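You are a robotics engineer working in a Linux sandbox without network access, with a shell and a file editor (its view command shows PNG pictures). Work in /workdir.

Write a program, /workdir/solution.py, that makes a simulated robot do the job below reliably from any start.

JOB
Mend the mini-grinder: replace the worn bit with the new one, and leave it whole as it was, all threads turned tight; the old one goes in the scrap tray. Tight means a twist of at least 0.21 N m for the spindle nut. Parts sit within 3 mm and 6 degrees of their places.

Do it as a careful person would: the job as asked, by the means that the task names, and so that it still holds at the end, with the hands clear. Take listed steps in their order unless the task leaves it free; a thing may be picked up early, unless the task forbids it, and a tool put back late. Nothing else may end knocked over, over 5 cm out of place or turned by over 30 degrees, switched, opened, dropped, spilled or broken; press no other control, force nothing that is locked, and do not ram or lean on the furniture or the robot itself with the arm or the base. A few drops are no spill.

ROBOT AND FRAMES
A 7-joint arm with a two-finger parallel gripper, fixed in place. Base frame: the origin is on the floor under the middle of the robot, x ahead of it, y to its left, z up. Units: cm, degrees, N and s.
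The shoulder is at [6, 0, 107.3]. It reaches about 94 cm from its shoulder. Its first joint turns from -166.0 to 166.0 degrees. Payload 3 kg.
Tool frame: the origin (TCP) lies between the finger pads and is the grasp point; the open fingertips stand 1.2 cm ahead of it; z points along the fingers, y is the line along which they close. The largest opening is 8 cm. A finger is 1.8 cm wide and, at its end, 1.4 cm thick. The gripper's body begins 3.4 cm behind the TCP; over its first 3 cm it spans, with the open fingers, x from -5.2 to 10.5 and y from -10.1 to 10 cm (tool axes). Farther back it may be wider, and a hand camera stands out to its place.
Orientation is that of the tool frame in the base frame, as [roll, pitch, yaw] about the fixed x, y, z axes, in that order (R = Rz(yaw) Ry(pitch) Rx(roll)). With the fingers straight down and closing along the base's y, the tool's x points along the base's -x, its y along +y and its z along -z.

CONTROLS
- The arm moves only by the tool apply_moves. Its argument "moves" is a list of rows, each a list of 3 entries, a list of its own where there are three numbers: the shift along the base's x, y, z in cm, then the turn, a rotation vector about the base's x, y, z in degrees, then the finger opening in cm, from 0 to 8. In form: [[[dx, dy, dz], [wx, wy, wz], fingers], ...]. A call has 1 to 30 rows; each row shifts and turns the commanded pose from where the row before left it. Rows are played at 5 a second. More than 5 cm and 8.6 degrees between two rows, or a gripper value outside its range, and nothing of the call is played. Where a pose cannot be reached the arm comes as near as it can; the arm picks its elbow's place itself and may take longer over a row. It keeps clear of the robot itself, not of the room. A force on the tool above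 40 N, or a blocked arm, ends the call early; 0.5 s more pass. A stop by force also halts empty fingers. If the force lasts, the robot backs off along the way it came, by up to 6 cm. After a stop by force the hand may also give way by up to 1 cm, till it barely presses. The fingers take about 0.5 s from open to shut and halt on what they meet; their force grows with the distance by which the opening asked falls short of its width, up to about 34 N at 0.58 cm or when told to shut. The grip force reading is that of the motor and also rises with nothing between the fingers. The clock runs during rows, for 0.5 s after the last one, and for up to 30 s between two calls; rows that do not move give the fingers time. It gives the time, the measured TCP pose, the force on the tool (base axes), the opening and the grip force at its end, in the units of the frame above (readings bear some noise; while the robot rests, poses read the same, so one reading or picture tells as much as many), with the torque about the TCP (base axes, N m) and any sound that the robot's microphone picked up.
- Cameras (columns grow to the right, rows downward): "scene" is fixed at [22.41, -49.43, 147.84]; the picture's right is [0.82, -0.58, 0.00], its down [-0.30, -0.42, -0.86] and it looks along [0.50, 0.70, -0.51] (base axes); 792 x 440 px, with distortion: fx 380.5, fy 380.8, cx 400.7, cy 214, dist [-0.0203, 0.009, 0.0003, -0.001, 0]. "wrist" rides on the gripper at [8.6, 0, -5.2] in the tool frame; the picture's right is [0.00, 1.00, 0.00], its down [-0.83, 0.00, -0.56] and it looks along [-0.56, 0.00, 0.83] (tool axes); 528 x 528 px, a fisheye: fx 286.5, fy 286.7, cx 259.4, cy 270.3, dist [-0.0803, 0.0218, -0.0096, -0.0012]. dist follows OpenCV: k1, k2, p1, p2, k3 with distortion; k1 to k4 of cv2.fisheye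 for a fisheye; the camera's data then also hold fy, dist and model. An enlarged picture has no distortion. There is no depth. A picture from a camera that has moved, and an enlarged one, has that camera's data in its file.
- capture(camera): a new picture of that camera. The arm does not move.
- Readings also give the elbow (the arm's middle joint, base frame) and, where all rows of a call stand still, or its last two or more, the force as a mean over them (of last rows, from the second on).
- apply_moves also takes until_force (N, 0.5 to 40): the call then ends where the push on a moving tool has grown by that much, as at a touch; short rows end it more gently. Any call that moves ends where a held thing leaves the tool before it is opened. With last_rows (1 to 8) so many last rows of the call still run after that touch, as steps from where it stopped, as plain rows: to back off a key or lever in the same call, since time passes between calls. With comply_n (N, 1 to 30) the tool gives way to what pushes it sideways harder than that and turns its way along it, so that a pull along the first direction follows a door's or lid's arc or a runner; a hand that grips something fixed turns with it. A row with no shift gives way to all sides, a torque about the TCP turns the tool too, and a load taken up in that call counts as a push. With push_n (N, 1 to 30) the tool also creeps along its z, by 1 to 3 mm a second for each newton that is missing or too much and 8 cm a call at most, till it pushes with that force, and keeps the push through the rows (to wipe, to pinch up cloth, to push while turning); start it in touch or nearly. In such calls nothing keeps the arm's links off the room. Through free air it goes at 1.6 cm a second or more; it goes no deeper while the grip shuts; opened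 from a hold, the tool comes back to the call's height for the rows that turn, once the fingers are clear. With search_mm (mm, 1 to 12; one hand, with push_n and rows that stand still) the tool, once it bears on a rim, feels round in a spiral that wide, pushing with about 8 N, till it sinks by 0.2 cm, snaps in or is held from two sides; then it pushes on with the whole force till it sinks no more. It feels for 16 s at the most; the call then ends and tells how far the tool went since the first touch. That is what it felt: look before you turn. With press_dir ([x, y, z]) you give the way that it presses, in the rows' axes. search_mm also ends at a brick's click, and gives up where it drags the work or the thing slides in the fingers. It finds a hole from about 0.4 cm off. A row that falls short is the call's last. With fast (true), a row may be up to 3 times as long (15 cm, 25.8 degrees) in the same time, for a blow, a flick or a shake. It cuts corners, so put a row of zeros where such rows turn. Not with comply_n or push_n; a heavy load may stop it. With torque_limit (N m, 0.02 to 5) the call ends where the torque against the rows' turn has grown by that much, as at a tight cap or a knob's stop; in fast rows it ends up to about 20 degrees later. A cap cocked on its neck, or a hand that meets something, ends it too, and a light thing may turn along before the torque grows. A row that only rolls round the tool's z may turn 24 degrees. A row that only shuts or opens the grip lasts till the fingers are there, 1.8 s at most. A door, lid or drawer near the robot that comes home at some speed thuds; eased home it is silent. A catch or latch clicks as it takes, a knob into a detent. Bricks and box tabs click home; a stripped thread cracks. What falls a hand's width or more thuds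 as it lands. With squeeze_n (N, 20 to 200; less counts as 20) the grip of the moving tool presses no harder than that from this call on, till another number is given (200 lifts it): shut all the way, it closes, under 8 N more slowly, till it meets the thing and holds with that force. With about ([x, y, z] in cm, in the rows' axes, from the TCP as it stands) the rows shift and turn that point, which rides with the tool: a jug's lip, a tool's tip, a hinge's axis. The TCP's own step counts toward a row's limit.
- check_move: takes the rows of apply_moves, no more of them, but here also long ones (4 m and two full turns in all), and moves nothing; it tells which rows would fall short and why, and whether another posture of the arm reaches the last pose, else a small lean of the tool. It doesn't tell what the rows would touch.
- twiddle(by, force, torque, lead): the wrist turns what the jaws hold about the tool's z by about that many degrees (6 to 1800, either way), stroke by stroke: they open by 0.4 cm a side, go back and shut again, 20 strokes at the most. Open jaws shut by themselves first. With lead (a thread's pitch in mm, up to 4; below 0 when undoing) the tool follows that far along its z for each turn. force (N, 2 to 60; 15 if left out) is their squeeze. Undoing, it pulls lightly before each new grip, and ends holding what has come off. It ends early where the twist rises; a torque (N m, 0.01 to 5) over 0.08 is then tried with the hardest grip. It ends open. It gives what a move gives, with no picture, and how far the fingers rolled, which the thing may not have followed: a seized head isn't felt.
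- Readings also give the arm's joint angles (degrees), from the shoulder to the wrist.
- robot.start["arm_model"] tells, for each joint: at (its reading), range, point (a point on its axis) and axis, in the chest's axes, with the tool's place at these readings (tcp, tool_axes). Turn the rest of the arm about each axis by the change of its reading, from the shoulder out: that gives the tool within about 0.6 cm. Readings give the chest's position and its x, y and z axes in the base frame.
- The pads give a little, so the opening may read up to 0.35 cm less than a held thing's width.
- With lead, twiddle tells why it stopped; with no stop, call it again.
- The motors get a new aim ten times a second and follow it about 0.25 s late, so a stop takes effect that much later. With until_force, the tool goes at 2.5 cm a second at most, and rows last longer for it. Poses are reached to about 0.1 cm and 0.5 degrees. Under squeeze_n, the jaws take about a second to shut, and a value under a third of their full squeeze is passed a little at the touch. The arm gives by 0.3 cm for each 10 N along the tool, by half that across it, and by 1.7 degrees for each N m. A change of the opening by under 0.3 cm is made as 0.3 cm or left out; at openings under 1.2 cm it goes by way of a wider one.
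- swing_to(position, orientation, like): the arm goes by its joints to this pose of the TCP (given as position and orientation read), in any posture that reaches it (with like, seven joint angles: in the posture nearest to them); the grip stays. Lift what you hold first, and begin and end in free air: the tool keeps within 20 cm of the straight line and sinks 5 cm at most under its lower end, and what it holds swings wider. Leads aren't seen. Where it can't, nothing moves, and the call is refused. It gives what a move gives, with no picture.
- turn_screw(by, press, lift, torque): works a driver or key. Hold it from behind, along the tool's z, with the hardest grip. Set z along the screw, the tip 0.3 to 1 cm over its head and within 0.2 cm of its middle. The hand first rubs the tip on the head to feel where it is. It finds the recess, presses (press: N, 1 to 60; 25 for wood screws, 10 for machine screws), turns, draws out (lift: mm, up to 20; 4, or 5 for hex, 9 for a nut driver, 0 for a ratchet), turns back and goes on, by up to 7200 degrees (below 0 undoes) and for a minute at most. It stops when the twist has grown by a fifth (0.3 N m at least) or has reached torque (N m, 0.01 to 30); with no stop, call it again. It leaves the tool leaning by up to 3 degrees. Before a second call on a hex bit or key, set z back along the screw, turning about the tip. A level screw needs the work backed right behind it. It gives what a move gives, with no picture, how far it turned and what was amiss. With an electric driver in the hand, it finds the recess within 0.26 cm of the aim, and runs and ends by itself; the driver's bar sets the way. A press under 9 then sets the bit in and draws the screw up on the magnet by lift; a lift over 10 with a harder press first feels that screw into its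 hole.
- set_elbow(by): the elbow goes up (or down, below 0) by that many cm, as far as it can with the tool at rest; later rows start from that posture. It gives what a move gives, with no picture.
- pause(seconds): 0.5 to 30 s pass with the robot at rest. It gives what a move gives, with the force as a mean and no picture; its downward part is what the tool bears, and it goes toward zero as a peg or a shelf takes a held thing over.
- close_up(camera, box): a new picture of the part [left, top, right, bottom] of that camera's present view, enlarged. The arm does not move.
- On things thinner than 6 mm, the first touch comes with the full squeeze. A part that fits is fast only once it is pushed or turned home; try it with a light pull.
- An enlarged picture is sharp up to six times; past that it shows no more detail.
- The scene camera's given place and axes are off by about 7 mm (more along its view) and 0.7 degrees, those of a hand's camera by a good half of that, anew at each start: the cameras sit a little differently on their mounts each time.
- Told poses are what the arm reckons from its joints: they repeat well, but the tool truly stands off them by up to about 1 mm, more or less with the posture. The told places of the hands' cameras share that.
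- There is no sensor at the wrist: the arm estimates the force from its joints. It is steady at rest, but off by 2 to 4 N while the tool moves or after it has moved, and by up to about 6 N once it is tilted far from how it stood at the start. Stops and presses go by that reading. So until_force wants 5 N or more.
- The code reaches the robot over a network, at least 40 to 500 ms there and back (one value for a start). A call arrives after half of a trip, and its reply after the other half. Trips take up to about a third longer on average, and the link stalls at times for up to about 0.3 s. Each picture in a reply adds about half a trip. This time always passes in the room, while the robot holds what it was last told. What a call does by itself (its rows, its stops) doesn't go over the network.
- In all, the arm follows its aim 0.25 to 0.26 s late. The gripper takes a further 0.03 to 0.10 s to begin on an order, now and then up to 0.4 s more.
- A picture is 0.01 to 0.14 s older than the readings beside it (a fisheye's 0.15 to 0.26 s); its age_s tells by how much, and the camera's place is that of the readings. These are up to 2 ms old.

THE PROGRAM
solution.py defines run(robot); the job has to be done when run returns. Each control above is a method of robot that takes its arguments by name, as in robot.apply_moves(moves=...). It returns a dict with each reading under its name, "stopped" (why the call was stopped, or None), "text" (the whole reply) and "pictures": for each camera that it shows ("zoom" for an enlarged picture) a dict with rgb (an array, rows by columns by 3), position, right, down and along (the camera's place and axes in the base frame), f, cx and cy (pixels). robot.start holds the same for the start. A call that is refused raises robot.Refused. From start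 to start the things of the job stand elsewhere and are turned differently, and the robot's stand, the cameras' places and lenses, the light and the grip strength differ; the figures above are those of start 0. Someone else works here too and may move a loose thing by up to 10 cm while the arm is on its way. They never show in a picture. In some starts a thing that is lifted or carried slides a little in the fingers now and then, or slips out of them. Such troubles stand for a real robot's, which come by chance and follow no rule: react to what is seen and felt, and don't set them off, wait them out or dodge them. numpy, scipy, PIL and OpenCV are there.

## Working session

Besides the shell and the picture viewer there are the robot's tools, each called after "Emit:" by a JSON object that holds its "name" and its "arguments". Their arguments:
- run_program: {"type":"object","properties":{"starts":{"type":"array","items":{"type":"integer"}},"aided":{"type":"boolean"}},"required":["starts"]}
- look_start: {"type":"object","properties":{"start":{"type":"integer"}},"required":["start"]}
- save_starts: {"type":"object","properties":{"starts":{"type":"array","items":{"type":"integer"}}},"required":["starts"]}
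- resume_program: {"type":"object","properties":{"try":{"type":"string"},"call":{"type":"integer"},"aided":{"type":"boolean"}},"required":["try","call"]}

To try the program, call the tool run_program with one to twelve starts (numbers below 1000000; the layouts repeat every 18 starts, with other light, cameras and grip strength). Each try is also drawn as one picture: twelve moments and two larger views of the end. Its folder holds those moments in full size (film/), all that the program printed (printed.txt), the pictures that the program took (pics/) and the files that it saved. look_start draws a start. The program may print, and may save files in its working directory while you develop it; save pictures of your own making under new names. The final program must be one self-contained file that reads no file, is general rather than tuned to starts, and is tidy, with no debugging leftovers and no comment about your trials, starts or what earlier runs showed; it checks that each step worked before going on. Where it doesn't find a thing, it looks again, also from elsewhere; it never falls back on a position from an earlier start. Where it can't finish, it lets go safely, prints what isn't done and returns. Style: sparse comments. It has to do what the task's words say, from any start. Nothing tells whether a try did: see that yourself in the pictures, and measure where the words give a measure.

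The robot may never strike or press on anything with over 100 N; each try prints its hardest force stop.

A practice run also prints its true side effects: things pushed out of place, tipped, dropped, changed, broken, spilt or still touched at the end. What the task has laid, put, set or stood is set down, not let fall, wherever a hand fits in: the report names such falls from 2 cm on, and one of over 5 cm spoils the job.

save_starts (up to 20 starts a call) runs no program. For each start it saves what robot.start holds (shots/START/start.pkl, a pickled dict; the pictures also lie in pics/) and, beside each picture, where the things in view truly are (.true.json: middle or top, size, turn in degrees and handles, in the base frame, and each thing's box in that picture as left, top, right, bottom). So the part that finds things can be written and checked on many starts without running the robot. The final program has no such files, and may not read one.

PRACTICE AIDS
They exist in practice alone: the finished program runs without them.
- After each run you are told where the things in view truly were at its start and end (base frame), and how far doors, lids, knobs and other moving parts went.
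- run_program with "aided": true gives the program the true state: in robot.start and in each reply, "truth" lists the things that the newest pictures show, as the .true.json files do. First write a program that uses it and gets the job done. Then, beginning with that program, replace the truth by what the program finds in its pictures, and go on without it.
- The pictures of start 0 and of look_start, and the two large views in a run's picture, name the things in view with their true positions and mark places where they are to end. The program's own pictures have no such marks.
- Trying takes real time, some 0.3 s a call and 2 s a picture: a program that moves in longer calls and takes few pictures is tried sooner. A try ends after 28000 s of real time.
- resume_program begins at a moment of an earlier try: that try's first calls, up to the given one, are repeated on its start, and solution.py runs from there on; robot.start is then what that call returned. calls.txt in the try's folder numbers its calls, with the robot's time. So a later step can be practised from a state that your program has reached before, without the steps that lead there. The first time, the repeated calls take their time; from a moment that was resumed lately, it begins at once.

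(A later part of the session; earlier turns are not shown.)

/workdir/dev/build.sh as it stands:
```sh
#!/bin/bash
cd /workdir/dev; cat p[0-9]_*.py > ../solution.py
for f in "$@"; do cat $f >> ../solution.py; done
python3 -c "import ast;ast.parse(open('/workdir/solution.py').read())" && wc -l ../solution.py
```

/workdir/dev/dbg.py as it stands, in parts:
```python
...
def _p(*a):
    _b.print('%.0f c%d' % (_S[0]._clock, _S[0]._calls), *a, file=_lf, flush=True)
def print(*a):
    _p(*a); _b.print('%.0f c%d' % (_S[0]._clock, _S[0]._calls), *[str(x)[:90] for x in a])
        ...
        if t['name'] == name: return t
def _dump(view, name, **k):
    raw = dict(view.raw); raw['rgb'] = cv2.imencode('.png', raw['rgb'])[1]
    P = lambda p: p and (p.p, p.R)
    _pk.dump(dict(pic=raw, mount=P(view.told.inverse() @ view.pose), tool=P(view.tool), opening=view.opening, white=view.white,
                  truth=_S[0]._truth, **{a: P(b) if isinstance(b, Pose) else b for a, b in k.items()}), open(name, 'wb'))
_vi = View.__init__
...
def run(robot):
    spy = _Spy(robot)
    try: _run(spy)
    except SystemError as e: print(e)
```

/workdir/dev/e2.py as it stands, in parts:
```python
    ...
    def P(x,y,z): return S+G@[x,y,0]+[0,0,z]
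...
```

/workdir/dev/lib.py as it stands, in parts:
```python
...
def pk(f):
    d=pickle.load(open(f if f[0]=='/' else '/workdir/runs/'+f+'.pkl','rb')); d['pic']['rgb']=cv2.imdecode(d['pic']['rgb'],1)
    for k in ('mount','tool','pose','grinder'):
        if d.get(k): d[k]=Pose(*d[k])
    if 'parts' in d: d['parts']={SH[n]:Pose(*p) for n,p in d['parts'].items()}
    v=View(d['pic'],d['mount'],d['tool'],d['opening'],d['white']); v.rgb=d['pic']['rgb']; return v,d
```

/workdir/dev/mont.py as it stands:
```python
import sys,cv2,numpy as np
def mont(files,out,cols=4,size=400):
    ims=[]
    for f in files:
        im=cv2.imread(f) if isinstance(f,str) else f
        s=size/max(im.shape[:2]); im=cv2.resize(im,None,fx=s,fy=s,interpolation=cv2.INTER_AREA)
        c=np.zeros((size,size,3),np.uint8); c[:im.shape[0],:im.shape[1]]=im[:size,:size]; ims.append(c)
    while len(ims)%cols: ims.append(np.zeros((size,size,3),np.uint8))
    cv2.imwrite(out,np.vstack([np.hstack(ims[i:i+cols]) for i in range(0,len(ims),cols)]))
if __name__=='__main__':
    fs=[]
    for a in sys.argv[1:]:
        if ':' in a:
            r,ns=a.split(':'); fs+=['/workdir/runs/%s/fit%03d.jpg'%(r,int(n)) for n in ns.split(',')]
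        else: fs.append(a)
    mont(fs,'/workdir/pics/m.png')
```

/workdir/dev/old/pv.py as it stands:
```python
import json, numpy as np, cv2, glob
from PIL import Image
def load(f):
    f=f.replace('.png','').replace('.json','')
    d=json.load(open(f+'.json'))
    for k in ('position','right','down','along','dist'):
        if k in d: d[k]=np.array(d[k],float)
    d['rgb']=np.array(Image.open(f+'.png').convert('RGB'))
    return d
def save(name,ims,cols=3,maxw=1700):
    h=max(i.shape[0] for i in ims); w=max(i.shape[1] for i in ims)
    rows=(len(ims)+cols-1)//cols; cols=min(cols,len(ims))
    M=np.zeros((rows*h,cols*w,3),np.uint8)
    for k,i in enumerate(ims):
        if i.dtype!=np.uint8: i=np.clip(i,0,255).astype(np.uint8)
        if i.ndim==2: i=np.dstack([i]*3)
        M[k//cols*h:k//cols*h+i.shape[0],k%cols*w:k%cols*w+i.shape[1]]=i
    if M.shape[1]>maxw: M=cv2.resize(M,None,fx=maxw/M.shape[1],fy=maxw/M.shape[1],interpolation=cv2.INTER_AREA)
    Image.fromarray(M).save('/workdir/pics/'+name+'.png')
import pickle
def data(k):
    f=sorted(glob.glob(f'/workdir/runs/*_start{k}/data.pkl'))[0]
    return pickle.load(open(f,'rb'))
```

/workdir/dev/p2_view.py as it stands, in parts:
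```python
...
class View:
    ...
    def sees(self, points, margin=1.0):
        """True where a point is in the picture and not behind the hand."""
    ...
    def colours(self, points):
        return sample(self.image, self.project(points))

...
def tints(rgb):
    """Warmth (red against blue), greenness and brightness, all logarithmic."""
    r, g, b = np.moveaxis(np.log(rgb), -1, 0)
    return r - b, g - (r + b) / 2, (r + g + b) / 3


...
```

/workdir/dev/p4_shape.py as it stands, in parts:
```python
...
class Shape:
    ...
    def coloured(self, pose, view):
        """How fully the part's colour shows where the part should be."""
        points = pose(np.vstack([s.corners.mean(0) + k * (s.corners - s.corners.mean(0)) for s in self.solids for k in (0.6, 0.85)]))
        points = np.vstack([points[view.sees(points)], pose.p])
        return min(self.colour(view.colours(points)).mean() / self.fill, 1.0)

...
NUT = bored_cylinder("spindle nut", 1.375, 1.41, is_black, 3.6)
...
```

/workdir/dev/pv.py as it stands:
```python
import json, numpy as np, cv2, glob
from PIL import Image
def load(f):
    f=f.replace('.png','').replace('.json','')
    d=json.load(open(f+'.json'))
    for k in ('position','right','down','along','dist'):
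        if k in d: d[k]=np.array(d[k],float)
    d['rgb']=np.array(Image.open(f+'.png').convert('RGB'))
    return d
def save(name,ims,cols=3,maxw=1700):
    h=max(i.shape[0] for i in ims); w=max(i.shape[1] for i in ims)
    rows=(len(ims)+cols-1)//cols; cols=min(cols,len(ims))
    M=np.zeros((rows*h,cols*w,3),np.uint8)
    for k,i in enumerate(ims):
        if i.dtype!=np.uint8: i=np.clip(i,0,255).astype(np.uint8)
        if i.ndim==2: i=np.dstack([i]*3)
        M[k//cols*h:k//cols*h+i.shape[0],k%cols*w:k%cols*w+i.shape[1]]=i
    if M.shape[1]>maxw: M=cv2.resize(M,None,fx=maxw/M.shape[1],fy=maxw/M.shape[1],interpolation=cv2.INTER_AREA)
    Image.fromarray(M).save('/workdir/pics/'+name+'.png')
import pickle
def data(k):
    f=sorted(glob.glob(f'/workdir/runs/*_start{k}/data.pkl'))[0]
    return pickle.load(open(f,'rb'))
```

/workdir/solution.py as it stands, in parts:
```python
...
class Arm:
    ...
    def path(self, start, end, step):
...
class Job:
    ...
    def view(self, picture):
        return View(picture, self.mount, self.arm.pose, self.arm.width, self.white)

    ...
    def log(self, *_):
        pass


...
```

Emit:
{"name": "run_program", "arguments": {"starts": [0,1,2,3,4,5,6,7], "aided": true}}

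```text
start 0: the program crashed; ended at 37 s after 33 calls; force stops 0; side effects: none; picture: runs/013_start0/film.png
truly, at the start (base frame, cm): mini-grinder middle [49.7, 46.2, 78.8], turned -66.0 degrees; new bit middle [66.5, 35.7, 74.2], turned 137.0 degrees; splash hood middle [52.6, 47.5, 83.9], turned -66.0 degrees; spindle nut middle [51.9, 47.2, 84.1], turned -66.0 degrees; worn bit middle [51.9, 47.2, 82.1], turned -66.0 degrees; mini scrap top [36.5, 64.6, 73.4], turned -57.0 degrees; scrap tray middle [36.5, 64.6, 74.4], turned -57.0 degrees
truly, at the end (base frame, cm): mini-grinder middle [49.7, 46.2, 78.8], turned -66.0 degrees; new bit middle [66.5, 35.7, 74.2], turned 137.0 degrees; splash hood middle [52.6, 47.5, 83.9], turned -66.0 degrees; spindle nut middle [51.9, 47.2, 84.1], turned -66.0 degrees; worn bit middle [51.9, 47.2, 82.1], turned -66.0 degrees; mini scrap top [36.5, 64.6, 73.4], turned -57.0 degrees; grinder leaflet middle [66.9, 69.4, 86.3], turned -33.0 degrees; scrap tray middle [36.5, 64.6, 74.4], turned -57.0 degrees; spares board middle [65.0, 21.1, 74.0], turned -56.0 degrees
Traceback (most recent call last):
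  File "solution.py", line 1372, in run
    try: _run(spy)
         ~~~~^^^^^
  File "solution.py", line 1284, in run
    if not job.attempt(step):
           ~~~~~~~~~~~^^^^^^
  File "solution.py", line 1262, in attempt
    step()
    ~~~~^^
  File "solution.py", line 1276, in <lambda>
    ("take the hood off", lambda: job.take_off(HOOD)),
                                  ~~~~~~~~~~~~^^^^^^
  File "solution.py", line 1166, in take_off
    self.take(shape)
    ~~~~~~~~~^^^^^^^
  File "solution.py", line 1092, in take
    pose = self.approach(shape, self.locate(shape))
  File "solution.py", line 1069, in approach
    seen = self.see_seat(shape)
  File "solution.py", line 965, in see_seat
    pose = self.see_part(shape, raised, [0.05, 0.05, 0.3, 2, 2, 2] if shape.round else [0.3, 0.3, 0.3, 5, 5, 5])
  File "solution.py", line 959, in see_part
    self.log("see", shape, pose, score, view)
    ~~~~~~~~^^^^^^^^^^^^^^^^^^^^^^^^^^^^^^^^^
  File "solution.py", line 1321, in _log
    _dump(view, 'fit%03d.pkl' % _n[0], name=shape.name, pose=pose, score=score, tag=tag, held=self.held is shape, grinder=self.grinder)
    ~~~~~^^^^^^^^^^^^^^^^^^^^^^^^^^^^^^^^^^^^^^^^^^^^^^^^^^^^^^^^^^^^^^^^^^^^^^^^^^^^^^^^^^^^^^^^^^^^^^^^^^^^^^^^^^^^^^^^^^^^^^^^^^^^^^
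TypeError: _dump() got multiple values for argument 'name'

start 1: the program crashed; ended at 32 s after 33 calls; force stops 0; side effects: none; picture: runs/013_start1/film.png
truly, at the start (base frame, cm): mini-grinder middle [44.2, 28.3, 78.8], turned -41.0 degrees; new bit middle [64.9, 20.4, 74.2], turned 173.0 degrees; splash hood middle [46.3, 30.7, 83.9], turned -41.0 degrees; spindle nut middle [45.8, 30.1, 84.1], turned -41.0 degrees; worn bit middle [45.8, 30.1, 82.1], turned -41.0 degrees; mini scrap top [37.1, 47.7, 73.4], turned -37.0 degrees
truly, at the end (base frame, cm): mini-grinder middle [44.2, 28.3, 78.8], turned -41.0 degrees; new bit middle [64.9, 20.4, 74.2], turned 173.0 degrees; splash hood middle [46.3, 30.7, 83.9], turned -41.0 degrees; spindle nut middle [45.8, 30.1, 84.1], turned -41.0 degrees; worn bit middle [45.8, 30.1, 82.1], turned -41.0 degrees; mini scrap top [37.1, 47.7, 73.4], turned -37.0 degrees; scrap tray middle [37.1, 47.7, 74.4], turned -37.0 degrees; grinder leaflet middle [65.7, 48.2, 86.3], turned -44.0 degrees; spares board middle [70.5, 11.9, 74.0], turned -30.0 degrees
Traceback (most recent call last):
  File "solution.py", line 1372, in run
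    try: _run(spy)
         ~~~~^^^^^
  File "solution.py", line 1284, in run
    if not job.attempt(step):
           ~~~~~~~~~~~^^^^^^
  File "solution.py", line 1262, in attempt
    step()
    ~~~~^^
  File "solution.py", line 1276, in <lambda>
    ("take the hood off", lambda: job.take_off(HOOD)),
                                  ~~~~~~~~~~~~^^^^^^
  File "solution.py", line 1166, in take_off
    self.take(shape)
    ~~~~~~~~~^^^^^^^
  File "solution.py", line 1092, in take
    pose = self.approach(shape, self.locate(shape))
  File "solution.py", line 1069, in approach
    seen = self.see_seat(shape)
  File "solution.py", line 965, in see_seat
    pose = self.see_part(shape, raised, [0.05, 0.05, 0.3, 2, 2, 2] if shape.round else [0.3, 0.3, 0.3, 5, 5, 5])
  File "solution.py", line 959, in see_part
    self.log("see", shape, pose, score, view)
    ~~~~~~~~^^^^^^^^^^^^^^^^^^^^^^^^^^^^^^^^^
  File "solution.py", line 1321, in _log
    _dump(view, 'fit%03d.pkl' % _n[0], name=shape.name, pose=pose, score=score, tag=tag, held=self.held is shape, grinder=self.grinder)
    ~~~~~^^^^^^^^^^^^^^^^^^^^^^^^^^^^^^^^^^^^^^^^^^^^^^^^^^^^^^^^^^^^^^^^^^^^^^^^^^^^^^^^^^^^^^^^^^^^^^^^^^^^^^^^^^^^^^^^^^^^^^^^^^^^^^
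TypeError: _dump() got multiple values for argument 'name'

start 2: the program crashed; ended at 36 s after 33 calls; force stops 0; side effects: none; picture: runs/013_start2/film.png
truly, at the start (base frame, cm): mini-grinder middle [42.5, 34.6, 78.8], turned -52.0 degrees; new bit middle [54.9, 15.7, 74.2], turned 61.0 degrees; splash hood middle [45.0, 36.5, 83.9], turned -52.0 degrees; spindle nut middle [44.4, 36.1, 84.1], turned -52.0 degrees; worn bit middle [44.4, 36.1, 82.1], turned -52.0 degrees; mini scrap top [25.3, 46.8, 73.4], turned -63.0 degrees; spares board middle [69.9, 17.3, 74.0], turned -47.0 degrees
truly, at the end (base frame, cm): mini-grinder middle [42.5, 34.6, 78.8], turned -52.0 degrees; new bit middle [54.9, 15.7, 74.2], turned 61.0 degrees; splash hood middle [45.0, 36.5, 83.9], turned -52.0 degrees; spindle nut middle [44.4, 36.1, 84.1], turned -52.0 degrees; worn bit middle [44.4, 36.1, 82.1], turned -52.0 degrees; mini scrap top [25.3, 46.8, 73.4], turned -63.0 degrees; grinder leaflet middle [56.9, 55.6, 86.3], turned -55.0 degrees; scrap tray middle [25.3, 46.8, 74.4], turned -63.0 degrees; spares board middle [69.9, 17.3, 74.0], turned -47.0 degrees
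Traceback (most recent call last):
  File "solution.py", line 1372, in run
    try: _run(spy)
         ~~~~^^^^^
  File "solution.py", line 1284, in run
    if not job.attempt(step):
           ~~~~~~~~~~~^^^^^^
  File "solution.py", line 1262, in attempt
    step()
    ~~~~^^
  File "solution.py", line 1276, in <lambda>
    ("take the hood off", lambda: job.take_off(HOOD)),
                                  ~~~~~~~~~~~~^^^^^^
  File "solution.py", line 1166, in take_off
    self.take(shape)
    ~~~~~~~~~^^^^^^^
  File "solution.py", line 1092, in take
    pose = self.approach(shape, self.locate(shape))
  File "solution.py", line 1069, in approach
    seen = self.see_seat(shape)
  File "solution.py", line 965, in see_seat
    pose = self.see_part(shape, raised, [0.05, 0.05, 0.3, 2, 2, 2] if shape.round else [0.3, 0.3, 0.3, 5, 5, 5])
  File "solution.py", line 959, in see_part
    self.log("see", shape, pose, score, view)
    ~~~~~~~~^^^^^^^^^^^^^^^^^^^^^^^^^^^^^^^^^
  File "solution.py", line 1321, in _log
    _dump(view, 'fit%03d.pkl' % _n[0], name=shape.name, pose=pose, score=score, tag=tag, held=self.held is shape, grinder=self.grinder)
    ~~~~~^^^^^^^^^^^^^^^^^^^^^^^^^^^^^^^^^^^^^^^^^^^^^^^^^^^^^^^^^^^^^^^^^^^^^^^^^^^^^^^^^^^^^^^^^^^^^^^^^^^^^^^^^^^^^^^^^^^^^^^^^^^^^^
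TypeError: _dump() got multiple values for argument 'name'

start 3: the program crashed; ended at 40 s after 33 calls; force stops 0; side effects: none; picture: runs/013_start3/film.png
truly, at the start (base frame, cm): mini-grinder middle [60.1, 40.8, 78.8], turned -48.0 degrees; new bit middle [67.5, 18.8, 75.2], turned 128.0 degrees; splash hood middle [62.4, 42.9, 83.9], turned -48.0 degrees; spindle nut middle [61.9, 42.4, 84.1], turned -48.0 degrees; worn bit middle [61.9, 42.4, 82.1], turned -48.0 degrees; mini scrap top [33.8, 55.1, 73.4], turned -11.0 degrees
truly, at the end (base frame, cm): mini-grinder middle [60.1, 40.8, 78.8], turned -48.0 degrees; new bit middle [67.5, 18.8, 75.2], turned 128.0 degrees; splash hood middle [62.4, 42.9, 83.9], turned -48.0 degrees; spindle nut middle [61.9, 42.4, 84.1], turned -48.0 degrees; worn bit middle [61.9, 42.4, 82.1], turned -48.0 degrees; mini scrap top [33.8, 55.1, 73.4], turned -11.0 degrees; grinder leaflet middle [73.0, 63.2, 86.3], turned -52.0 degrees; spares board middle [70.7, 17.9, 74.0], turned -63.0 degrees; scrap tray middle [33.8, 55.1, 74.4], turned -11.0 degrees
Traceback (most recent call last):
  File "solution.py", line 1372, in run
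    try: _run(spy)
         ~~~~^^^^^
  File "solution.py", line 1284, in run
    if not job.attempt(step):
           ~~~~~~~~~~~^^^^^^
  File "solution.py", line 1262, in attempt
    step()
    ~~~~^^
  File "solution.py", line 1276, in <lambda>
    ("take the hood off", lambda: job.take_off(HOOD)),
                                  ~~~~~~~~~~~~^^^^^^
  File "solution.py", line 1166, in take_off
    self.take(shape)
    ~~~~~~~~~^^^^^^^
  File "solution.py", line 1092, in take
    pose = self.approach(shape, self.locate(shape))
  File "solution.py", line 1069, in approach
    seen = self.see_seat(shape)
  File "solution.py", line 965, in see_seat
    pose = self.see_part(shape, raised, [0.05, 0.05, 0.3, 2, 2, 2] if shape.round else [0.3, 0.3, 0.3, 5, 5, 5])
  File "solution.py", line 959, in see_part
    self.log("see", shape, pose, score, view)
    ~~~~~~~~^^^^^^^^^^^^^^^^^^^^^^^^^^^^^^^^^
  File "solution.py", line 1321, in _log
    _dump(view, 'fit%03d.pkl' % _n[0], name=shape.name, pose=pose, score=score, tag=tag, held=self.held is shape, grinder=self.grinder)
    ~~~~~^^^^^^^^^^^^^^^^^^^^^^^^^^^^^^^^^^^^^^^^^^^^^^^^^^^^^^^^^^^^^^^^^^^^^^^^^^^^^^^^^^^^^^^^^^^^^^^^^^^^^^^^^^^^^^^^^^^^^^^^^^^^^^
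TypeError: _dump() got multiple values for argument 'name'

start 4: the program crashed; ended at 42 s after 33 calls; force stops 0; side effects: none; picture: runs/013_start4/film.png
truly, at the start (base frame, cm): mini-grinder middle [58.7, 45.6, 78.8], turned -82.0 degrees; new bit middle [68.7, 29.0, 74.2], turned 148.0 degrees; splash hood middle [61.8, 46.0, 83.9], turned -82.0 degrees; spindle nut middle [61.1, 45.9, 84.1], turned -82.0 degrees; worn bit middle [61.1, 45.9, 82.1], turned -82.0 degrees; mini scrap top [42.7, 60.5, 73.4], turned -71.0 degrees
truly, at the end (base frame, cm): mini-grinder middle [58.7, 45.6, 78.8], turned -82.0 degrees; new bit middle [68.7, 29.0, 74.2], turned 148.0 degrees; splash hood middle [61.8, 46.0, 83.9], turned -82.0 degrees; spindle nut middle [61.1, 45.9, 84.1], turned -82.0 degrees; worn bit middle [61.1, 45.9, 82.1], turned -82.0 degrees; mini scrap top [42.7, 60.5, 73.4], turned -71.0 degrees; grinder leaflet middle [77.0, 65.1, 86.3], turned -47.0 degrees; spares board middle [75.9, 33.9, 74.0], turned -36.0 degrees; scrap tray middle [42.7, 60.5, 74.4], turned -71.0 degrees
Traceback (most recent call last):
  File "solution.py", line 1372, in run
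    try: _run(spy)
         ~~~~^^^^^
  File "solution.py", line 1284, in run
    if not job.attempt(step):
           ~~~~~~~~~~~^^^^^^
  File "solution.py", line 1262, in attempt
    step()
    ~~~~^^
  File "solution.py", line 1276, in <lambda>
    ("take the hood off", lambda: job.take_off(HOOD)),
                                  ~~~~~~~~~~~~^^^^^^
  File "solution.py", line 1166, in take_off
    self.take(shape)
    ~~~~~~~~~^^^^^^^
  File "solution.py", line 1092, in take
    pose = self.approach(shape, self.locate(shape))
  File "solution.py", line 1069, in approach
    seen = self.see_seat(shape)
  File "solution.py", line 965, in see_seat
    pose = self.see_part(shape, raised, [0.05, 0.05, 0.3, 2, 2, 2] if shape.round else [0.3, 0.3, 0.3, 5, 5, 5])
  File "solution.py", line 959, in see_part
    self.log("see", shape, pose, score, view)
    ~~~~~~~~^^^^^^^^^^^^^^^^^^^^^^^^^^^^^^^^^
  File "solution.py", line 1321, in _log
    _dump(view, 'fit%03d.pkl' % _n[0], name=shape.name, pose=pose, score=score, tag=tag, held=self.held is shape, grinder=self.grinder)
    ~~~~~^^^^^^^^^^^^^^^^^^^^^^^^^^^^^^^^^^^^^^^^^^^^^^^^^^^^^^^^^^^^^^^^^^^^^^^^^^^^^^^^^^^^^^^^^^^^^^^^^^^^^^^^^^^^^^^^^^^^^^^^^^^^^^
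TypeError: _dump() got multiple values for argument 'name'

start 5: the program crashed; ended at 34 s after 33 calls; force stops 0; side effects: none; picture: runs/013_start5/film.png
truly, at the start (base frame, cm): mini-grinder middle [66.9, 40.7, 78.8], turned -57.0 degrees; new bit middle [69.2, 22.3, 74.2], turned 74.0 degrees; splash hood middle [69.6, 42.4, 83.9], turned -57.0 degrees; spindle nut middle [68.9, 42.0, 84.1], turned -57.0 degrees; worn bit middle [68.9, 42.0, 82.1], turned -57.0 degrees; mini scrap top [45.9, 62.1, 73.4], turned -44.0 degrees; scrap tray middle [45.9, 62.1, 74.4], turned -44.0 degrees
truly, at the end (base frame, cm): mini-grinder middle [66.9, 40.7, 78.8], turned -57.0 degrees; new bit middle [69.2, 22.3, 74.2], turned 74.0 degrees; splash hood middle [69.6, 42.4, 83.9], turned -57.0 degrees; spindle nut middle [68.9, 42.0, 84.1], turned -57.0 degrees; worn bit middle [68.9, 42.0, 82.1], turned -57.0 degrees; mini scrap top [45.9, 62.1, 73.4], turned -44.0 degrees; grinder leaflet middle [82.0, 61.4, 86.3], turned -40.0 degrees; spares board middle [83.2, 28.5, 74.0], turned -71.0 degrees; scrap tray middle [45.9, 62.1, 74.4], turned -44.0 degrees
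Traceback (most recent call last):
  File "solution.py", line 1372, in run
    try: _run(spy)
         ~~~~^^^^^
  File "solution.py", line 1284, in run
    if not job.attempt(step):
           ~~~~~~~~~~~^^^^^^
  File "solution.py", line 1262, in attempt
    step()
    ~~~~^^
  File "solution.py", line 1276, in <lambda>
    ("take the hood off", lambda: job.take_off(HOOD)),
                                  ~~~~~~~~~~~~^^^^^^
  File "solution.py", line 1166, in take_off
    self.take(shape)
    ~~~~~~~~~^^^^^^^
  File "solution.py", line 1092, in take
    pose = self.approach(shape, self.locate(shape))
  File "solution.py", line 1069, in approach
    seen = self.see_seat(shape)
  File "solution.py", line 965, in see_seat
    pose = self.see_part(shape, raised, [0.05, 0.05, 0.3, 2, 2, 2] if shape.round else [0.3, 0.3, 0.3, 5, 5, 5])
  File "solution.py", line 959, in see_part
    self.log("see", shape, pose, score, view)
    ~~~~~~~~^^^^^^^^^^^^^^^^^^^^^^^^^^^^^^^^^
  File "solution.py", line 1321, in _log
    _dump(view, 'fit%03d.pkl' % _n[0], name=shape.name, pose=pose, score=score, tag=tag, held=self.held is shape, grinder=self.grinder)
    ~~~~~^^^^^^^^^^^^^^^^^^^^^^^^^^^^^^^^^^^^^^^^^^^^^^^^^^^^^^^^^^^^^^^^^^^^^^^^^^^^^^^^^^^^^^^^^^^^^^^^^^^^^^^^^^^^^^^^^^^^^^^^^^^^^^
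TypeError: _dump() got multiple values for argument 'name'

start 6: the program crashed; ended at 50 s after 33 calls; force stops 0; side effects: none; picture: runs/013_start6/film.png
truly, at the start (base frame, cm): mini-grinder middle [52.4, 23.5, 78.8], turned -19.0 degrees; new bit middle [62.6, 11.1, 74.2], turned 96.0 degrees; splash hood middle [53.4, 26.5, 83.9], turned -19.0 degrees; spindle nut middle [53.1, 25.8, 84.1], turned -19.0 degrees; worn bit middle [53.1, 25.8, 82.1], turned -19.0 degrees; mini scrap top [33.5, 41.5, 73.4], turned -47.0 degrees; scrap tray middle [33.5, 41.5, 74.4], turned -47.0 degrees
truly, at the end (base frame, cm): mini-grinder middle [52.4, 23.5, 78.8], turned -19.0 degrees; new bit middle [62.6, 11.1, 74.2], turned 96.0 degrees; splash hood middle [53.4, 26.5, 83.9], turned -19.0 degrees; spindle nut middle [53.1, 25.8, 84.1], turned -19.0 degrees; worn bit middle [53.1, 25.8, 82.1], turned -19.0 degrees; mini scrap top [33.5, 41.5, 73.4], turned -47.0 degrees; spares board middle [71.3, 11.6, 74.0], turned -74.0 degrees; scrap tray middle [33.5, 41.5, 74.4], turned -47.0 degrees; grinder leaflet middle [78.1, 43.6, 86.3], turned -44.0 degrees
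Traceback (most recent call last):
  File "solution.py", line 1372, in run
    try: _run(spy)
         ~~~~^^^^^
  File "solution.py", line 1284, in run
    if not job.attempt(step):
           ~~~~~~~~~~~^^^^^^
  File "solution.py", line 1262, in attempt
    step()
    ~~~~^^
  File "solution.py", line 1276, in <lambda>
    ("take the hood off", lambda: job.take_off(HOOD)),
                                  ~~~~~~~~~~~~^^^^^^
  File "solution.py", line 1166, in take_off
    self.take(shape)
    ~~~~~~~~~^^^^^^^
  File "solution.py", line 1092, in take
    pose = self.approach(shape, self.locate(shape))
  File "solution.py", line 1069, in approach
    seen = self.see_seat(shape)
  File "solution.py", line 965, in see_seat
    pose = self.see_part(shape, raised, [0.05, 0.05, 0.3, 2, 2, 2] if shape.round else [0.3, 0.3, 0.3, 5, 5, 5])
  File "solution.py", line 959, in see_part
    self.log("see", shape, pose, score, view)
    ~~~~~~~~^^^^^^^^^^^^^^^^^^^^^^^^^^^^^^^^^
  File "solution.py", line 1321, in _log
    _dump(view, 'fit%03d.pkl' % _n[0], name=shape.name, pose=pose, score=score, tag=tag, held=self.held is shape, grinder=self.grinder)
    ~~~~~^^^^^^^^^^^^^^^^^^^^^^^^^^^^^^^^^^^^^^^^^^^^^^^^^^^^^^^^^^^^^^^^^^^^^^^^^^^^^^^^^^^^^^^^^^^^^^^^^^^^^^^^^^^^^^^^^^^^^^^^^^^^^^
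TypeError: _dump() got multiple values for argument 'name'

start 7: the program crashed; ended at 46 s after 33 calls; force stops 0; side effects: none; picture: runs/013_start7/film.png
truly, at the start (base frame, cm): mini-grinder middle [50.4, 47.0, 78.8], turned -54.0 degrees; new bit middle [67.5, 37.7, 75.2], turned 62.0 degrees; splash hood middle [52.9, 48.9, 83.9], turned -54.0 degrees; spindle nut middle [52.3, 48.4, 84.1], turned -54.0 degrees; worn bit middle [52.3, 48.4, 82.1], turned -54.0 degrees; mini scrap top [32.6, 66.8, 73.4], turned -51.0 degrees
truly, at the end (base frame, cm): mini-grinder middle [50.4, 47.0, 78.8], turned -54.0 degrees; new bit middle [67.5, 37.7, 75.2], turned 62.0 degrees; splash hood middle [52.9, 48.9, 83.9], turned -54.0 degrees; spindle nut middle [52.3, 48.4, 84.1], turned -54.0 degrees; worn bit middle [52.3, 48.4, 82.1], turned -54.0 degrees; mini scrap top [32.6, 66.8, 73.4], turned -51.0 degrees; spares board middle [64.7, 37.6, 74.0], turned -56.0 degrees; scrap tray middle [32.6, 66.8, 74.4], turned -51.0 degrees; grinder leaflet middle [67.6, 76.8, 86.3], turned -45.0 degrees
Traceback (most recent call last):
  File "solution.py", line 1372, in run
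    try: _run(spy)
         ~~~~^^^^^
  File "solution.py", line 1284, in run
    if not job.attempt(step):
           ~~~~~~~~~~~^^^^^^
  File "solution.py", line 1262, in attempt
    step()
    ~~~~^^
  File "solution.py", line 1276, in <lambda>
    ("take the hood off", lambda: job.take_off(HOOD)),
                                  ~~~~~~~~~~~~^^^^^^
  File "solution.py", line 1166, in take_off
    self.take(shape)
    ~~~~~~~~~^^^^^^^
  File "solution.py", line 1092, in take
    pose = self.approach(shape, self.locate(shape))
  File "solution.py", line 1069, in approach
    seen = self.see_seat(shape)
  File "solution.py", line 965, in see_seat
    pose = self.see_part(shape, raised, [0.05, 0.05, 0.3, 2, 2, 2] if shape.round else [0.3, 0.3, 0.3, 5, 5, 5])
  File "solution.py", line 959, in see_part
    self.log("see", shape, pose, score, view)
    ~~~~~~~~^^^^^^^^^^^^^^^^^^^^^^^^^^^^^^^^^
  File "solution.py", line 1321, in _log
    _dump(view, 'fit%03d.pkl' % _n[0], name=shape.name, pose=pose, score=score, tag=tag, held=self.held is shape, grinder=self.grinder)
    ~~~~~^^^^^^^^^^^^^^^^^^^^^^^^^^^^^^^^^^^^^^^^^^^^^^^^^^^^^^^^^^^^^^^^^^^^^^^^^^^^^^^^^^^^^^^^^^^^^^^^^^^^^^^^^^^^^^^^^^^^^^^^^^^^^^
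TypeError: _dump() got multiple values for argument 'name'
```

```bash
cd /workdir/dev; python3 - <<'E'
s=open('dbg.py').read()
s=s.replace("def _dump(view, name, **k):","def _dump(view, fn, **k):").replace("open(name, 'wb')","open(fn, 'wb')")
s=s.replace("    except SystemError as e: print(e)\n","    except Exception as e:\n        import traceback; _p(traceback.format_exc()); print('CRASH', repr(e))\n")
open('dbg.py','w').write(s)
E
./build.sh dbg.py; cat ../runs/013_start*/log.txt | grep mount
mkdir -p /tmp/x && cd /tmp/x && cat > t.py <<'E'
import runpy,sys,pickle
sys.path.insert(0,'/workdir/dev')
g=runpy.run_path('/workdir/solution.py')
from pv import data
d=data(18)
class R:
    start=d['start']; Refused=KeyError
spy=g['_Spy'](R); j=g['Job'](spy); P=g['Pose']; j.grinder=P([1,2,3])
v=j.view(d['log'][0]['pic']); j.log('see',g['NUT'],P([50,40,80]),.5,v); j.log('seat',g['NUT'],g['UP'],1.); print(open('log.txt').read())
E
python3 t.py
```

```text
1374 ../solution.py
30 c26 mount 5 [-0.19  0.06 -0.29] [ 0.25 -0.15  0.27] G [51.69 47.16 80.67] -65.9 scatter 0.061
26 c26 mount 6 [ 0.04 -0.32 -0.45] [ 0.1   0.21 -0.26] G [45.72 30.04 80.58] -41.5 scatter 0.064
29 c26 mount 6 [-0.23  0.46 -0.27] [ 0.29 -0.    0.38] G [44.4  36.01 80.68] -52.8 scatter 0.056
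32 c26 mount 6 [-0.32  0.23  0.25] [-0.36  0.1   0.13] G [61.81 42.44 80.62] -48.3 scatter 0.065
33 c26 mount 6 [-0.21  0.34 -0.39] [ 0.39 -0.    0.15] G [60.95 45.91 80.66] -82.0 scatter 0.051
27 c26 mount 6 [0.23 0.16 0.06] [-0.12  0.02  0.2 ] G [68.97 41.92 80.6 ] -57.0 scatter 0.038
39 c26 mount 6 [ 0.27  0.19 -0.02] [ 0.36 -0.18 -0.02] G [53.09 25.79 80.67] -19.2 scatter 0.061
36 c26 mount 6 [ 0.01 -0.08  0.44] [ 0.18  0.49 -0.28] G [52.36 48.35 80.64] -53.7 scatter 0.039
0 c0 #1 see spindle nut [50. 40. 80.] tilt 0 s0.50 err [-1.9 -7.1 -4.1]
0 c0 seat spindle nut [0. 0. 1.] 1.0
```

Emit:
{"name": "run_program", "arguments": {"starts": [0,2,3,4], "aided": true}}

```text
start 0: the program ran to its end; ended at 322 s after 111 calls; force stops 0; side effects: mini nut is still touched; picture: runs/014_start0/film.png
truly, at the start (base frame, cm): mini-grinder middle [49.7, 46.2, 78.8], turned -66.0 degrees; new bit middle [66.5, 35.7, 74.2], turned 137.0 degrees; splash hood middle [52.6, 47.5, 83.9], turned -66.0 degrees; spindle nut middle [51.9, 47.2, 84.1], turned -66.0 degrees; worn bit middle [51.9, 47.2, 82.1], turned -66.0 degrees; mini scrap top [36.5, 64.6, 73.4], turned -57.0 degrees; scrap tray middle [36.5, 64.6, 74.4], turned -57.0 degrees
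truly, at the end (base frame, cm): mini-grinder middle [49.7, 46.2, 78.8], turned -66.0 degrees; new bit middle [66.5, 35.7, 74.2], turned 137.0 degrees; splash hood middle [55.3, 29.8, 76.3], turned -66.0 degrees; spindle nut middle [27.9, 50.7, 77.3], turned 113.0 degrees; worn bit middle [51.9, 47.2, 82.1], turned -66.0 degrees; scrap tray middle [36.5, 64.6, 74.4], turned -57.0 degrees; grinder leaflet middle [66.9, 69.4, 86.3], turned -33.0 degrees
260 c71 Trouble: the spindle nut is not seen in the fingers
272 c79 Trouble: the spindle nut is not seen in the fingers
285 c87 Trouble: the spindle nut is not seen in the fingers
297 c95 Trouble: the spindle nut is not seen in the fingers
309 c103 Trouble: the spindle nut is not seen in the fingers
322 c111 Trouble: the spindle nut is not seen in the fingers
322 c111 CRASH SystemError('dev: too many troubles')

start 2: the program ran to its end; ended at 652 s after 215 calls; force stops 0; side effects: none; picture: runs/014_start2/film.png
truly, at the start (base frame, cm): mini-grinder middle [42.5, 34.6, 78.8], turned -52.0 degrees; new bit middle [54.9, 15.7, 74.2], turned 61.0 degrees; splash hood middle [45.0, 36.5, 83.9], turned -52.0 degrees; spindle nut middle [44.4, 36.1, 84.1], turned -52.0 degrees; worn bit middle [44.4, 36.1, 82.1], turned -52.0 degrees; mini scrap top [25.3, 46.8, 73.4], turned -63.0 degrees; spares board middle [69.9, 17.3, 74.0], turned -47.0 degrees
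truly, at the end (base frame, cm): mini-grinder middle [42.5, 34.6, 78.8], turned -53.0 degrees; new bit middle [44.4, 36.0, 82.1], turned 61.0 degrees; splash hood middle [45.0, 36.5, 83.9], turned -53.0 degrees; spindle nut middle [44.4, 36.1, 84.1], turned 94.0 degrees; worn bit middle [25.3, 46.7, 74.6], turned -52.0 degrees; mini scrap top [25.3, 46.8, 73.4], turned -63.0 degrees; scrap tray middle [25.3, 46.8, 74.4], turned -63.0 degrees; grinder leaflet middle [56.9, 55.6, 86.3], turned -55.0 degrees
652 c215 Done.

start 3: the program ran to its end; ended at 345 s after 127 calls; force stops 0; side effects: none; picture: runs/014_start3/film.png
truly, at the start (base frame, cm): mini-grinder middle [60.1, 40.8, 78.8], turned -48.0 degrees; new bit middle [67.5, 18.8, 75.2], turned 128.0 degrees; splash hood middle [62.4, 42.9, 83.9], turned -48.0 degrees; spindle nut middle [61.9, 42.4, 84.1], turned -48.0 degrees; worn bit middle [61.9, 42.4, 82.1], turned -48.0 degrees; mini scrap top [33.8, 55.1, 73.4], turned -11.0 degrees
truly, at the end (base frame, cm): mini-grinder middle [60.1, 40.8, 78.8], turned -48.0 degrees; new bit middle [67.5, 18.8, 75.2], turned 128.0 degrees; splash hood middle [48.7, 56.5, 76.3], turned -48.0 degrees; spindle nut middle [44.4, 33.3, 73.7], turned 129.0 degrees; worn bit middle [34.1, 54.9, 74.6], turned -49.0 degrees; mini scrap top [33.8, 55.1, 73.4], turned -11.0 degrees; grinder leaflet middle [73.0, 63.2, 86.3], turned -52.0 degrees; spares board middle [70.7, 17.9, 74.0], turned -63.0 degrees; scrap tray middle [33.8, 55.1, 74.4], turned -11.0 degrees
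319 c107 Trouble: no free way to reach the place
325 c111 Trouble: no free way to reach the place
330 c115 Trouble: no free way to reach the place
335 c119 Trouble: no free way to reach the place
340 c123 Trouble: no free way to reach the place
345 c127 Trouble: no free way to reach the place
345 c127 CRASH SystemError('dev: too many troubles')

start 4: the program ran to its end; ended at 661 s after 242 calls; force stops 0; side effects: none; picture: runs/014_start4/film.png
truly, at the start (base frame, cm): mini-grinder middle [58.7, 45.6, 78.8], turned -82.0 degrees; new bit middle [68.7, 29.0, 74.2], turned 148.0 degrees; splash hood middle [61.8, 46.0, 83.9], turned -82.0 degrees; spindle nut middle [61.1, 45.9, 84.1], turned -82.0 degrees; worn bit middle [61.1, 45.9, 82.1], turned -82.0 degrees; mini scrap top [42.7, 60.5, 73.4], turned -71.0 degrees
truly, at the end (base frame, cm): mini-grinder middle [58.7, 45.6, 78.8], turned -82.0 degrees; new bit middle [61.1, 45.9, 82.1], turned -36.0 degrees; splash hood middle [61.8, 46.0, 83.9], turned -82.0 degrees; spindle nut middle [61.1, 45.9, 84.1], turned 60.0 degrees; worn bit middle [42.7, 60.4, 74.6], turned -81.0 degrees; mini scrap top [42.7, 60.5, 73.4], turned -71.0 degrees; spares board middle [75.9, 33.9, 74.0], turned -36.0 degrees; scrap tray middle [42.7, 60.5, 74.4], turned -71.0 degrees; grinder leaflet middle [77.0, 65.1, 86.3], turned -47.0 degrees
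418 c172 Trouble: the spindle nut is not seen in the fingers
660 c242 Done.
```

```bash
cd /workdir/runs; cat 014_start2/log.txt | cut -c1-200; echo; sed -n '12,200p' 014_start4/log.txt | cut -c1-200; echo; grep '#' 014_start0/log.txt | sed -n 4,8p;  tail -30 014_start3/log.txt | grep '#'
```

```text
29 c26 mount 6 [-0.3   0.5  -0.29] [0.37 0.12 0.33] G [44.4  35.99 80.7 ] -52.8 scatter 0.066
36 c33 #1 see splash hood [45.07 36.6  83.13] tilt 0 s0.78 err [0.07 0.1  0.05]
44 c39 #2 held splash hood [0.04 0.   3.9 ] ax [-0.01  0.   -1.  ] s0.85 err [0.12 0.12 0.06]
54 c44 #3 held splash hood [0.11 0.01 3.92] ax [-0.01 -0.   -1.  ] s0.83 err [ 0.11  0.05 -0.01]
70 c57 #4 see spindle nut [44.45 36.15 84.21] tilt 0 s0.84 err [0.05 0.05 0.11]
140 c60 twiddle -1440 [44.3, 36.05, 85.42] 4.24 -950.0 6 None 
215 c61 twiddle -1440 [44.29, 36.1, 85.67] 4.24 -900.0 6 None 
246 c62 twiddle -1440 [44.3, 36.03, 86.27] 2.72 -360.0 3 it has come off its thread and is still held 
261 c67 #5 held spindle nut [-0.13  0.09  0.91] ax [-0.02  0.01 -1.  ] s0.82 err [ 0.07 -0.21 -0.07]
273 c71 #6 held spindle nut [-0.19 -0.01  0.86] ax [-0.02  0.01 -1.  ] s0.60 err [0.03 0.16 0.14]
288 c84 #7 see worn bit [44.45 36.15 82.29] tilt 1 s0.72 err [0.05 0.05 0.19]
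296 c90 #8 held worn bit [-0.07  0.02  0.9 ] ax [ 0.  0. -1.] s0.98 err [0.09 0.13 0.12]
304 c94 #9 held worn bit [-0.03 -0.01  0.88] ax [-0.  0. -1.] s1.00 err [0.16 0.02 0.12]
320 c107 #10 search new bit [54.96 15.73 74.4 ] tilt 0 s0.89 err [0.06 0.03 0.2 ]
324 c110 #11 see new bit [54.95 15.73 74.41] tilt 0 s0.95 err [0.05 0.03 0.21]
330 c116 #12 held new bit [ 0.02 -0.    0.93] ax [ 0.  0. -1.] s0.98 err [ 0.06 -0.01  0.1 ]
336 c121 #13 held new bit [ 0.   -0.02  0.92] ax [-0.  0. -1.] s0.90 err [0.04 0.   0.09]
341 c123 lowered new bit 2.43
345 c124 apply_moves [44.47, 36.06, 83.19] ['the tool went since the first touch: [0.05, 0.03, -2.44]', 'stopped in row 2: it sank and bears again, or is held from two sides; the commanded pose is now
346 c125 felt new bit -0.04
350 c131 #14 see new bit [44.4  36.07 82.35] tilt 0 s0.84 err [-0.    0.07  0.25]
350 c131 seat new bit [-0.02  0.01  0.03] 0.24
361 c138 #15 see spindle nut [60.66 24.99 73.78] tilt 0 s0.59 err [0.06 0.09 0.08]
368 c144 #16 held spindle nut [ 0.03 -0.04  0.81] ax [-0. -0. -1.] s0.57 err [0.02 0.09 0.14]
373 c149 #17 held spindle nut [-0.03  0.04  0.79] ax [-0.01 -0.   -1.  ] s0.92 err [0.12 0.12 0.09]
377 c151 lowered spindle nut -0.03
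382 c157 #18 see spindle nut [44.43 36.11 84.99] tilt 1 s0.90 err [0.03 0.01 0.19]
449 c160 twiddle 1440 [44.38, 35.99, 85.57] 4.16 1030.0 7 None 
470 c167 #19 see spindle nut [44.45 36.12 84.6 ] tilt 1 s0.92 err [0.05 0.02 0.1 ]
539 c170 twiddle 1440 [44.35, 36.09, 85.07] 4.28 1030.0 7 None 
560 c177 #20 see spindle nut [44.48 36.13 84.21] tilt 0 s0.85 err [0.08 0.03 0.11]
610 c180 twiddle 1440 [44.39, 36.13, 85.28] 4.24 314.0 6 the twist at the wrist rose to the torque asked for 
614 c185 #21 see spindle nut [44.46 36.14 84.15] tilt 0 s0.87 err [0.06 0.04 0.05]
614 c185 seat spindle nut [-0.06  0.12 -0.11] 0.38
623 c192 #22 see splash hood [29.08 64.73 75.61] tilt 0 s0.79 err [0.08 0.03 0.13]
630 c198 #23 held splash hood [-0.04  0.02  3.94] ax [-0. -0. -1.] s0.77 err [0.11 0.08 0.01]
636 c204 #24 held splash hood [-0.08  0.02  3.95] ax [-0.01 -0.   -1.  ] s0.90 err [ 0.14  0.07 -0.03]
644 c206 lowered splash hood -0.09
648 c212 #25 see splash hood [45.06 36.51 83.12] tilt 0 s0.79 err [0.06 0.01 0.04]
648 c212 seat splash hood [-0.01  0.07 -0.13] 0.1
652 c215 Done.

298 c89 #8 held worn bit [-0.08  0.05  0.92] ax [ 0.01 -0.   -1.  ] s0.98 err [ 0.08  0.02 -0.03]
307 c93 #9 held worn bit [-0.07  0.09  0.91] ax [ 0.01 -0.   -1.  ] s0.99 err [ 0.02  0.09 -0.  ]
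324 c106 #10 search new bit [68.63 29.01 74.27] tilt 90 s0.98 err [-0.07  0.01  0.07]
329 c109 #11 see new bit [68.61 29.04 74.22] tilt 90 s0.99 err [-0.09  0.04  0.02]
337 c115 #12 held new bit [-0.01  0.1   1.27] ax [-1.    0.    0.09] s0.97 err [-0.06  0.05  0.05]
345 c120 #13 held new bit [0.04 0.04 1.3 ] ax [-1.    0.    0.09] s0.97 err [-0.05 -0.   -0.04]
364 c133 #14 search new bit [71.64 17.03 74.3 ] tilt 0 s0.99 err [-0.06  0.03  0.1 ]
368 c136 #15 see new bit [71.67 17.02 74.25] tilt 0 s1.00 err [-0.03  0.02  0.05]
376 c142 #16 held new bit [0.04 0.04 0.93] ax [-0.01  0.   -1.  ] s0.97 err [ 0.04 -0.    0.02]
383 c147 #17 held new bit [0.03 0.05 0.92] ax [-0.01  0.   -1.  ] s0.94 err [ 0.04 -0.01  0.01]
386 c151 #18 held new bit [0.04 0.05 0.92] ax [-0.01  0.   -1.  ] s0.85 err [-0.04 -0.02 -0.01]
394 c153 lowered new bit -0.03
399 c159 #19 see new bit [61.   45.94 82.21] tilt 1 s0.84 err [-0.1   0.04  0.11]
399 c159 seat new bit [-0.03  0.03  0.  ] 0.63
410 c166 #20 see spindle nut [41.47 45.41 73.66] tilt 0 s0.58 err [ 0.07  0.01 -0.04]
418 c172 #21 held spindle nut [-0.02  0.07  0.83] ax [-0.01 -0.   -1.  ] s0.18 err [ 0.09  0.11 -0.07]
418 c172 Trouble: the spindle nut is not seen in the fingers
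428 c181 #22 held spindle nut [-0.03  0.08  0.84] ax [-0.   -0.01 -1.  ] s0.77 err [ 0.08  0.1  -0.02]
433 c183 lowered spindle nut -0.04
438 c189 #23 see spindle nut [61.06 45.97 84.85] tilt 1 s0.98 err [-0.04  0.07  0.05]
506 c192 twiddle 1440 [61.08, 45.94, 85.44] 4.28 990.0 7 None 
512 c197 #24 see spindle nut [61.04 45.95 84.55] tilt 1 s0.94 err [-0.06  0.05  0.05]
579 c200 twiddle 1440 [61.08, 45.9, 85.13] 4.16 990.0 7 None 
585 c205 #25 see spindle nut [61.08 45.96 84.18] tilt 0 s0.97 err [-0.02  0.06 -0.02]
616 c208 twiddle 1440 [61.07, 45.91, 84.98] 4.14 230.0 4 the twist at the wrist rose to the torque asked for 
621 c213 #26 see spindle nut [61.09 45.94 84.11] tilt 1 s0.94 err [-0.01  0.04  0.01]
621 c213 seat spindle nut [-0.03  0.1  -0.08] 0.71
629 c219 #27 see splash hood [58.28 28.49 75.46] tilt 0 s0.83 err [-0.01  0.09 -0.02]
637 c225 #28 held splash hood [0.   0.06 3.92] ax [-0.02  0.   -1.  ] s0.86 err [-0.01  0.08 -0.14]
644 c231 #29 held splash hood [-0.02  0.04  3.93] ax [-0.01  0.   -1.  ] s0.92 err [ 0.07  0.04 -0.09]
651 c233 lowered splash hood -0.12
656 c239 #30 see splash hood [61.77 46.06 83.03] tilt 1 s0.86 err [-0.01  0.06 -0.05]
656 c239 seat splash hood [-0.03  0.07 -0.11] 0.94
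660 c242 Done.

69 c57 #4 see spindle nut [51.88 47.21 84.14] tilt 0 s0.93 err [-0.02  0.01  0.04]
246 c66 #5 held spindle nut [-0.18 -0.07  1.37] ax [ 0.01 -0.01 -1.  ] s0.79 err [-0.15 -0.09  0.09]
260 c71 #6 held spindle nut [-0.06  0.    1.36] ax [ 0.   -0.01 -1.  ] s0.20 err [0.01 0.08 0.06]
272 c79 #7 held spindle nut [-0.1   0.02  1.39] ax [ 0.01 -0.01 -1.  ] s0.20 err [0.06 0.03 0.04]
285 c87 #8 held spindle nut [-0.1   0.01  1.38] ax [ 0.01 -0.01 -1.  ] s0.19 err [ 0.05  0.11 -0.02]
```

```bash
cd /workdir/dev; grep -E '#|Trouble' ../runs/014_start3/log.txt | sed -n 7,14p; python3 mont.py 014_start0:6 014_start4:21,20 014_start3:10; cat > t14.py <<'E'
from lib import *
for f in sorted(glob.glob('/workdir/runs/014_start*/fit*.pkl')):
    v,d=pk(f)
    if d['name']!='spindle nut': continue
    p=d['pose']; s=NUT.solids[0]
    pts=p(np.vstack([k*s.corners for k in (.6,.85)])); c=v.colours(pts[v.sees(pts)])
    print(f[14:-4],'%.2f col %.2f'%(d['score'],NUT.coloured(p,v)),np.percentile(np.array(tints(c)),[15,85],axis=1).T.round(2).tolist(),np.median(c*v.image.dtype.type(1)*d['white']-12,0).round())
E
python3 t14.py
```

```text
284 c83 #7 see worn bit [61.84 42.57 82.24] tilt 0 s0.72 err [-0.06  0.17  0.14]
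293 c89 #8 held worn bit [-0.07  0.09  0.89] ax [-0.  0. -1.] s0.98 err [-0.06  0.14  0.07]
302 c93 #9 held worn bit [-0.11  0.07  0.89] ax [-0. -0. -1.] s0.99 err [-0.02  0.16  0.02]
319 c107 #10 search new bit [84.7  48.31 75.89] tilt 88 s0.50 err [17.2  29.51  0.69]
319 c107 Trouble: no free way to reach the place
325 c111 Trouble: no free way to reach the place
330 c115 Trouble: no free way to reach the place
335 c119 Trouble: no free way to reach the place
014_start0/fit004 0.93 col 0.99 [[0.15, 0.28], [0.02, 0.05], [-1.7, -1.37]] [36. 30. 22.]
014_start0/fit005 0.79 col 0.81 [[0.14, 0.5], [0.01, 0.11], [-2.25, -1.61]] [28. 23. 14.]
014_start0/fit006 0.20 col 0.21 [[0.35, 0.55], [0.09, 0.17], [-2.12, -1.73]] [27. 21.  9.]
014_start0/fit007 0.20 col 0.22 [[0.33, 0.53], [0.09, 0.15], [-2.12, -1.71]] [28. 21.  9.]
014_start0/fit008 0.19 col 0.20 [[0.35, 0.55], [0.09, 0.17], [-2.08, -1.69]] [30. 23. 10.]
014_start0/fit009 0.18 col 0.20 [[0.35, 0.54], [0.09, 0.18], [-2.08, -1.67]] [30. 23. 10.]
014_start0/fit010 0.19 col 0.21 [[0.33, 0.55], [0.09, 0.16], [-2.11, -1.69]] [28. 22.  9.]
014_start0/fit011 0.17 col 0.19 [[0.34, 0.55], [0.1, 0.17], [-2.1, -1.72]] [29. 22.  9.]
014_start2/fit004 0.84 col 0.96 [[0.06, 0.18], [-0.09, -0.02], [-2.14, -1.98]] [15. 11. 10.]
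014_start2/fit005 0.82 col 0.87 [[0.06, 0.31], [-0.09, 0.0], [-2.42, -1.85]] [16. 11. 10.]
014_start2/fit006 0.60 col 0.62 [[-0.04, 0.34], [-0.09, 0.18], [-2.46, -2.14]] [12.  7.  4.]
014_start2/fit015 0.59 col 0.75 [[-0.07, 0.16], [-0.1, 0.2], [-2.48, -2.02]] [14. 10.  9.]
014_start2/fit016 0.57 col 0.57 [[-0.04, 0.35], [-0.1, 0.22], [-2.47, -2.14]] [13.  7.  4.]
014_start2/fit017 0.92 col 0.98 [[0.11, 0.24], [-0.1, -0.01], [-2.37, -2.16]] [11.  7.  5.]
014_start2/fit018 0.90 col 1.00 [[0.06, 0.16], [-0.08, -0.03], [-2.1, -1.91]] [17. 12. 11.]
014_start2/fit019 0.92 col 1.00 [[0.08, 0.19], [-0.08, -0.02], [-2.19, -2.0]] [15. 10.  9.]
014_start2/fit020 0.85 col 0.97 [[0.07, 0.18], [-0.09, -0.02], [-2.08, -1.89]] [17. 13. 12.]
014_start2/fit021 0.87 col 0.97 [[0.06, 0.17], [-0.08, -0.02], [-2.1, -1.93]] [16. 12. 11.]
014_start3/fit004 0.93 col 0.98 [[-0.16, -0.03], [-0.06, -0.01], [-2.1, -1.93]] [14. 14. 17.]
014_start3/fit005 0.92 col 0.93 [[-0.15, 0.18], [-0.09, 0.05], [-2.34, -1.71]] [13. 13. 16.]
014_start3/fit006 0.78 col 0.83 [[-0.19, 0.18], [-0.06, 0.15], [-2.51, -2.23]] [7. 8. 7.]
014_start4/fit004 0.92 col 0.99 [[0.2, 0.3], [-0.05, 0.0], [-1.98, -1.66]] [26. 18. 14.]
014_start4/fit005 0.75 col 0.75 [[0.1, 0.53], [-0.07, 0.09], [-2.43, -1.54]] [27. 19.  7.]
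014_start4/fit006 0.32 col 0.35 [[0.31, 0.54], [0.01, 0.12], [-2.2, -1.9]] [23. 15.  7.]
014_start4/fit020 0.58 col 0.70 [[0.3, 0.44], [-0.03, 0.14], [-2.03, -1.81]] [30. 21. 14.]
014_start4/fit021 0.18 col 0.21 [[0.34, 0.69], [0.03, 0.19], [-2.07, -1.81]] [30. 20.  9.]
014_start4/fit022 0.77 col 0.78 [[0.27, 0.44], [-0.03, 0.03], [-2.25, -1.63]] [21. 13.  7.]
014_start4/fit023 0.98 col 1.00 [[0.23, 0.31], [-0.04, 0.01], [-2.09, -1.66]] [23. 15. 11.]
014_start4/fit024 0.94 col 1.00 [[0.24, 0.31], [-0.05, -0.0], [-2.0, -1.65]] [26. 18. 14.]
014_start4/fit025 0.97 col 1.00 [[0.21, 0.3], [-0.05, 0.0], [-2.05, -1.72]] [23. 16. 12.]
014_start4/fit026 0.94 col 0.99 [[0.19, 0.3], [-0.05, -0.0], [-2.01, -1.7]] [25. 17. 13.]
```

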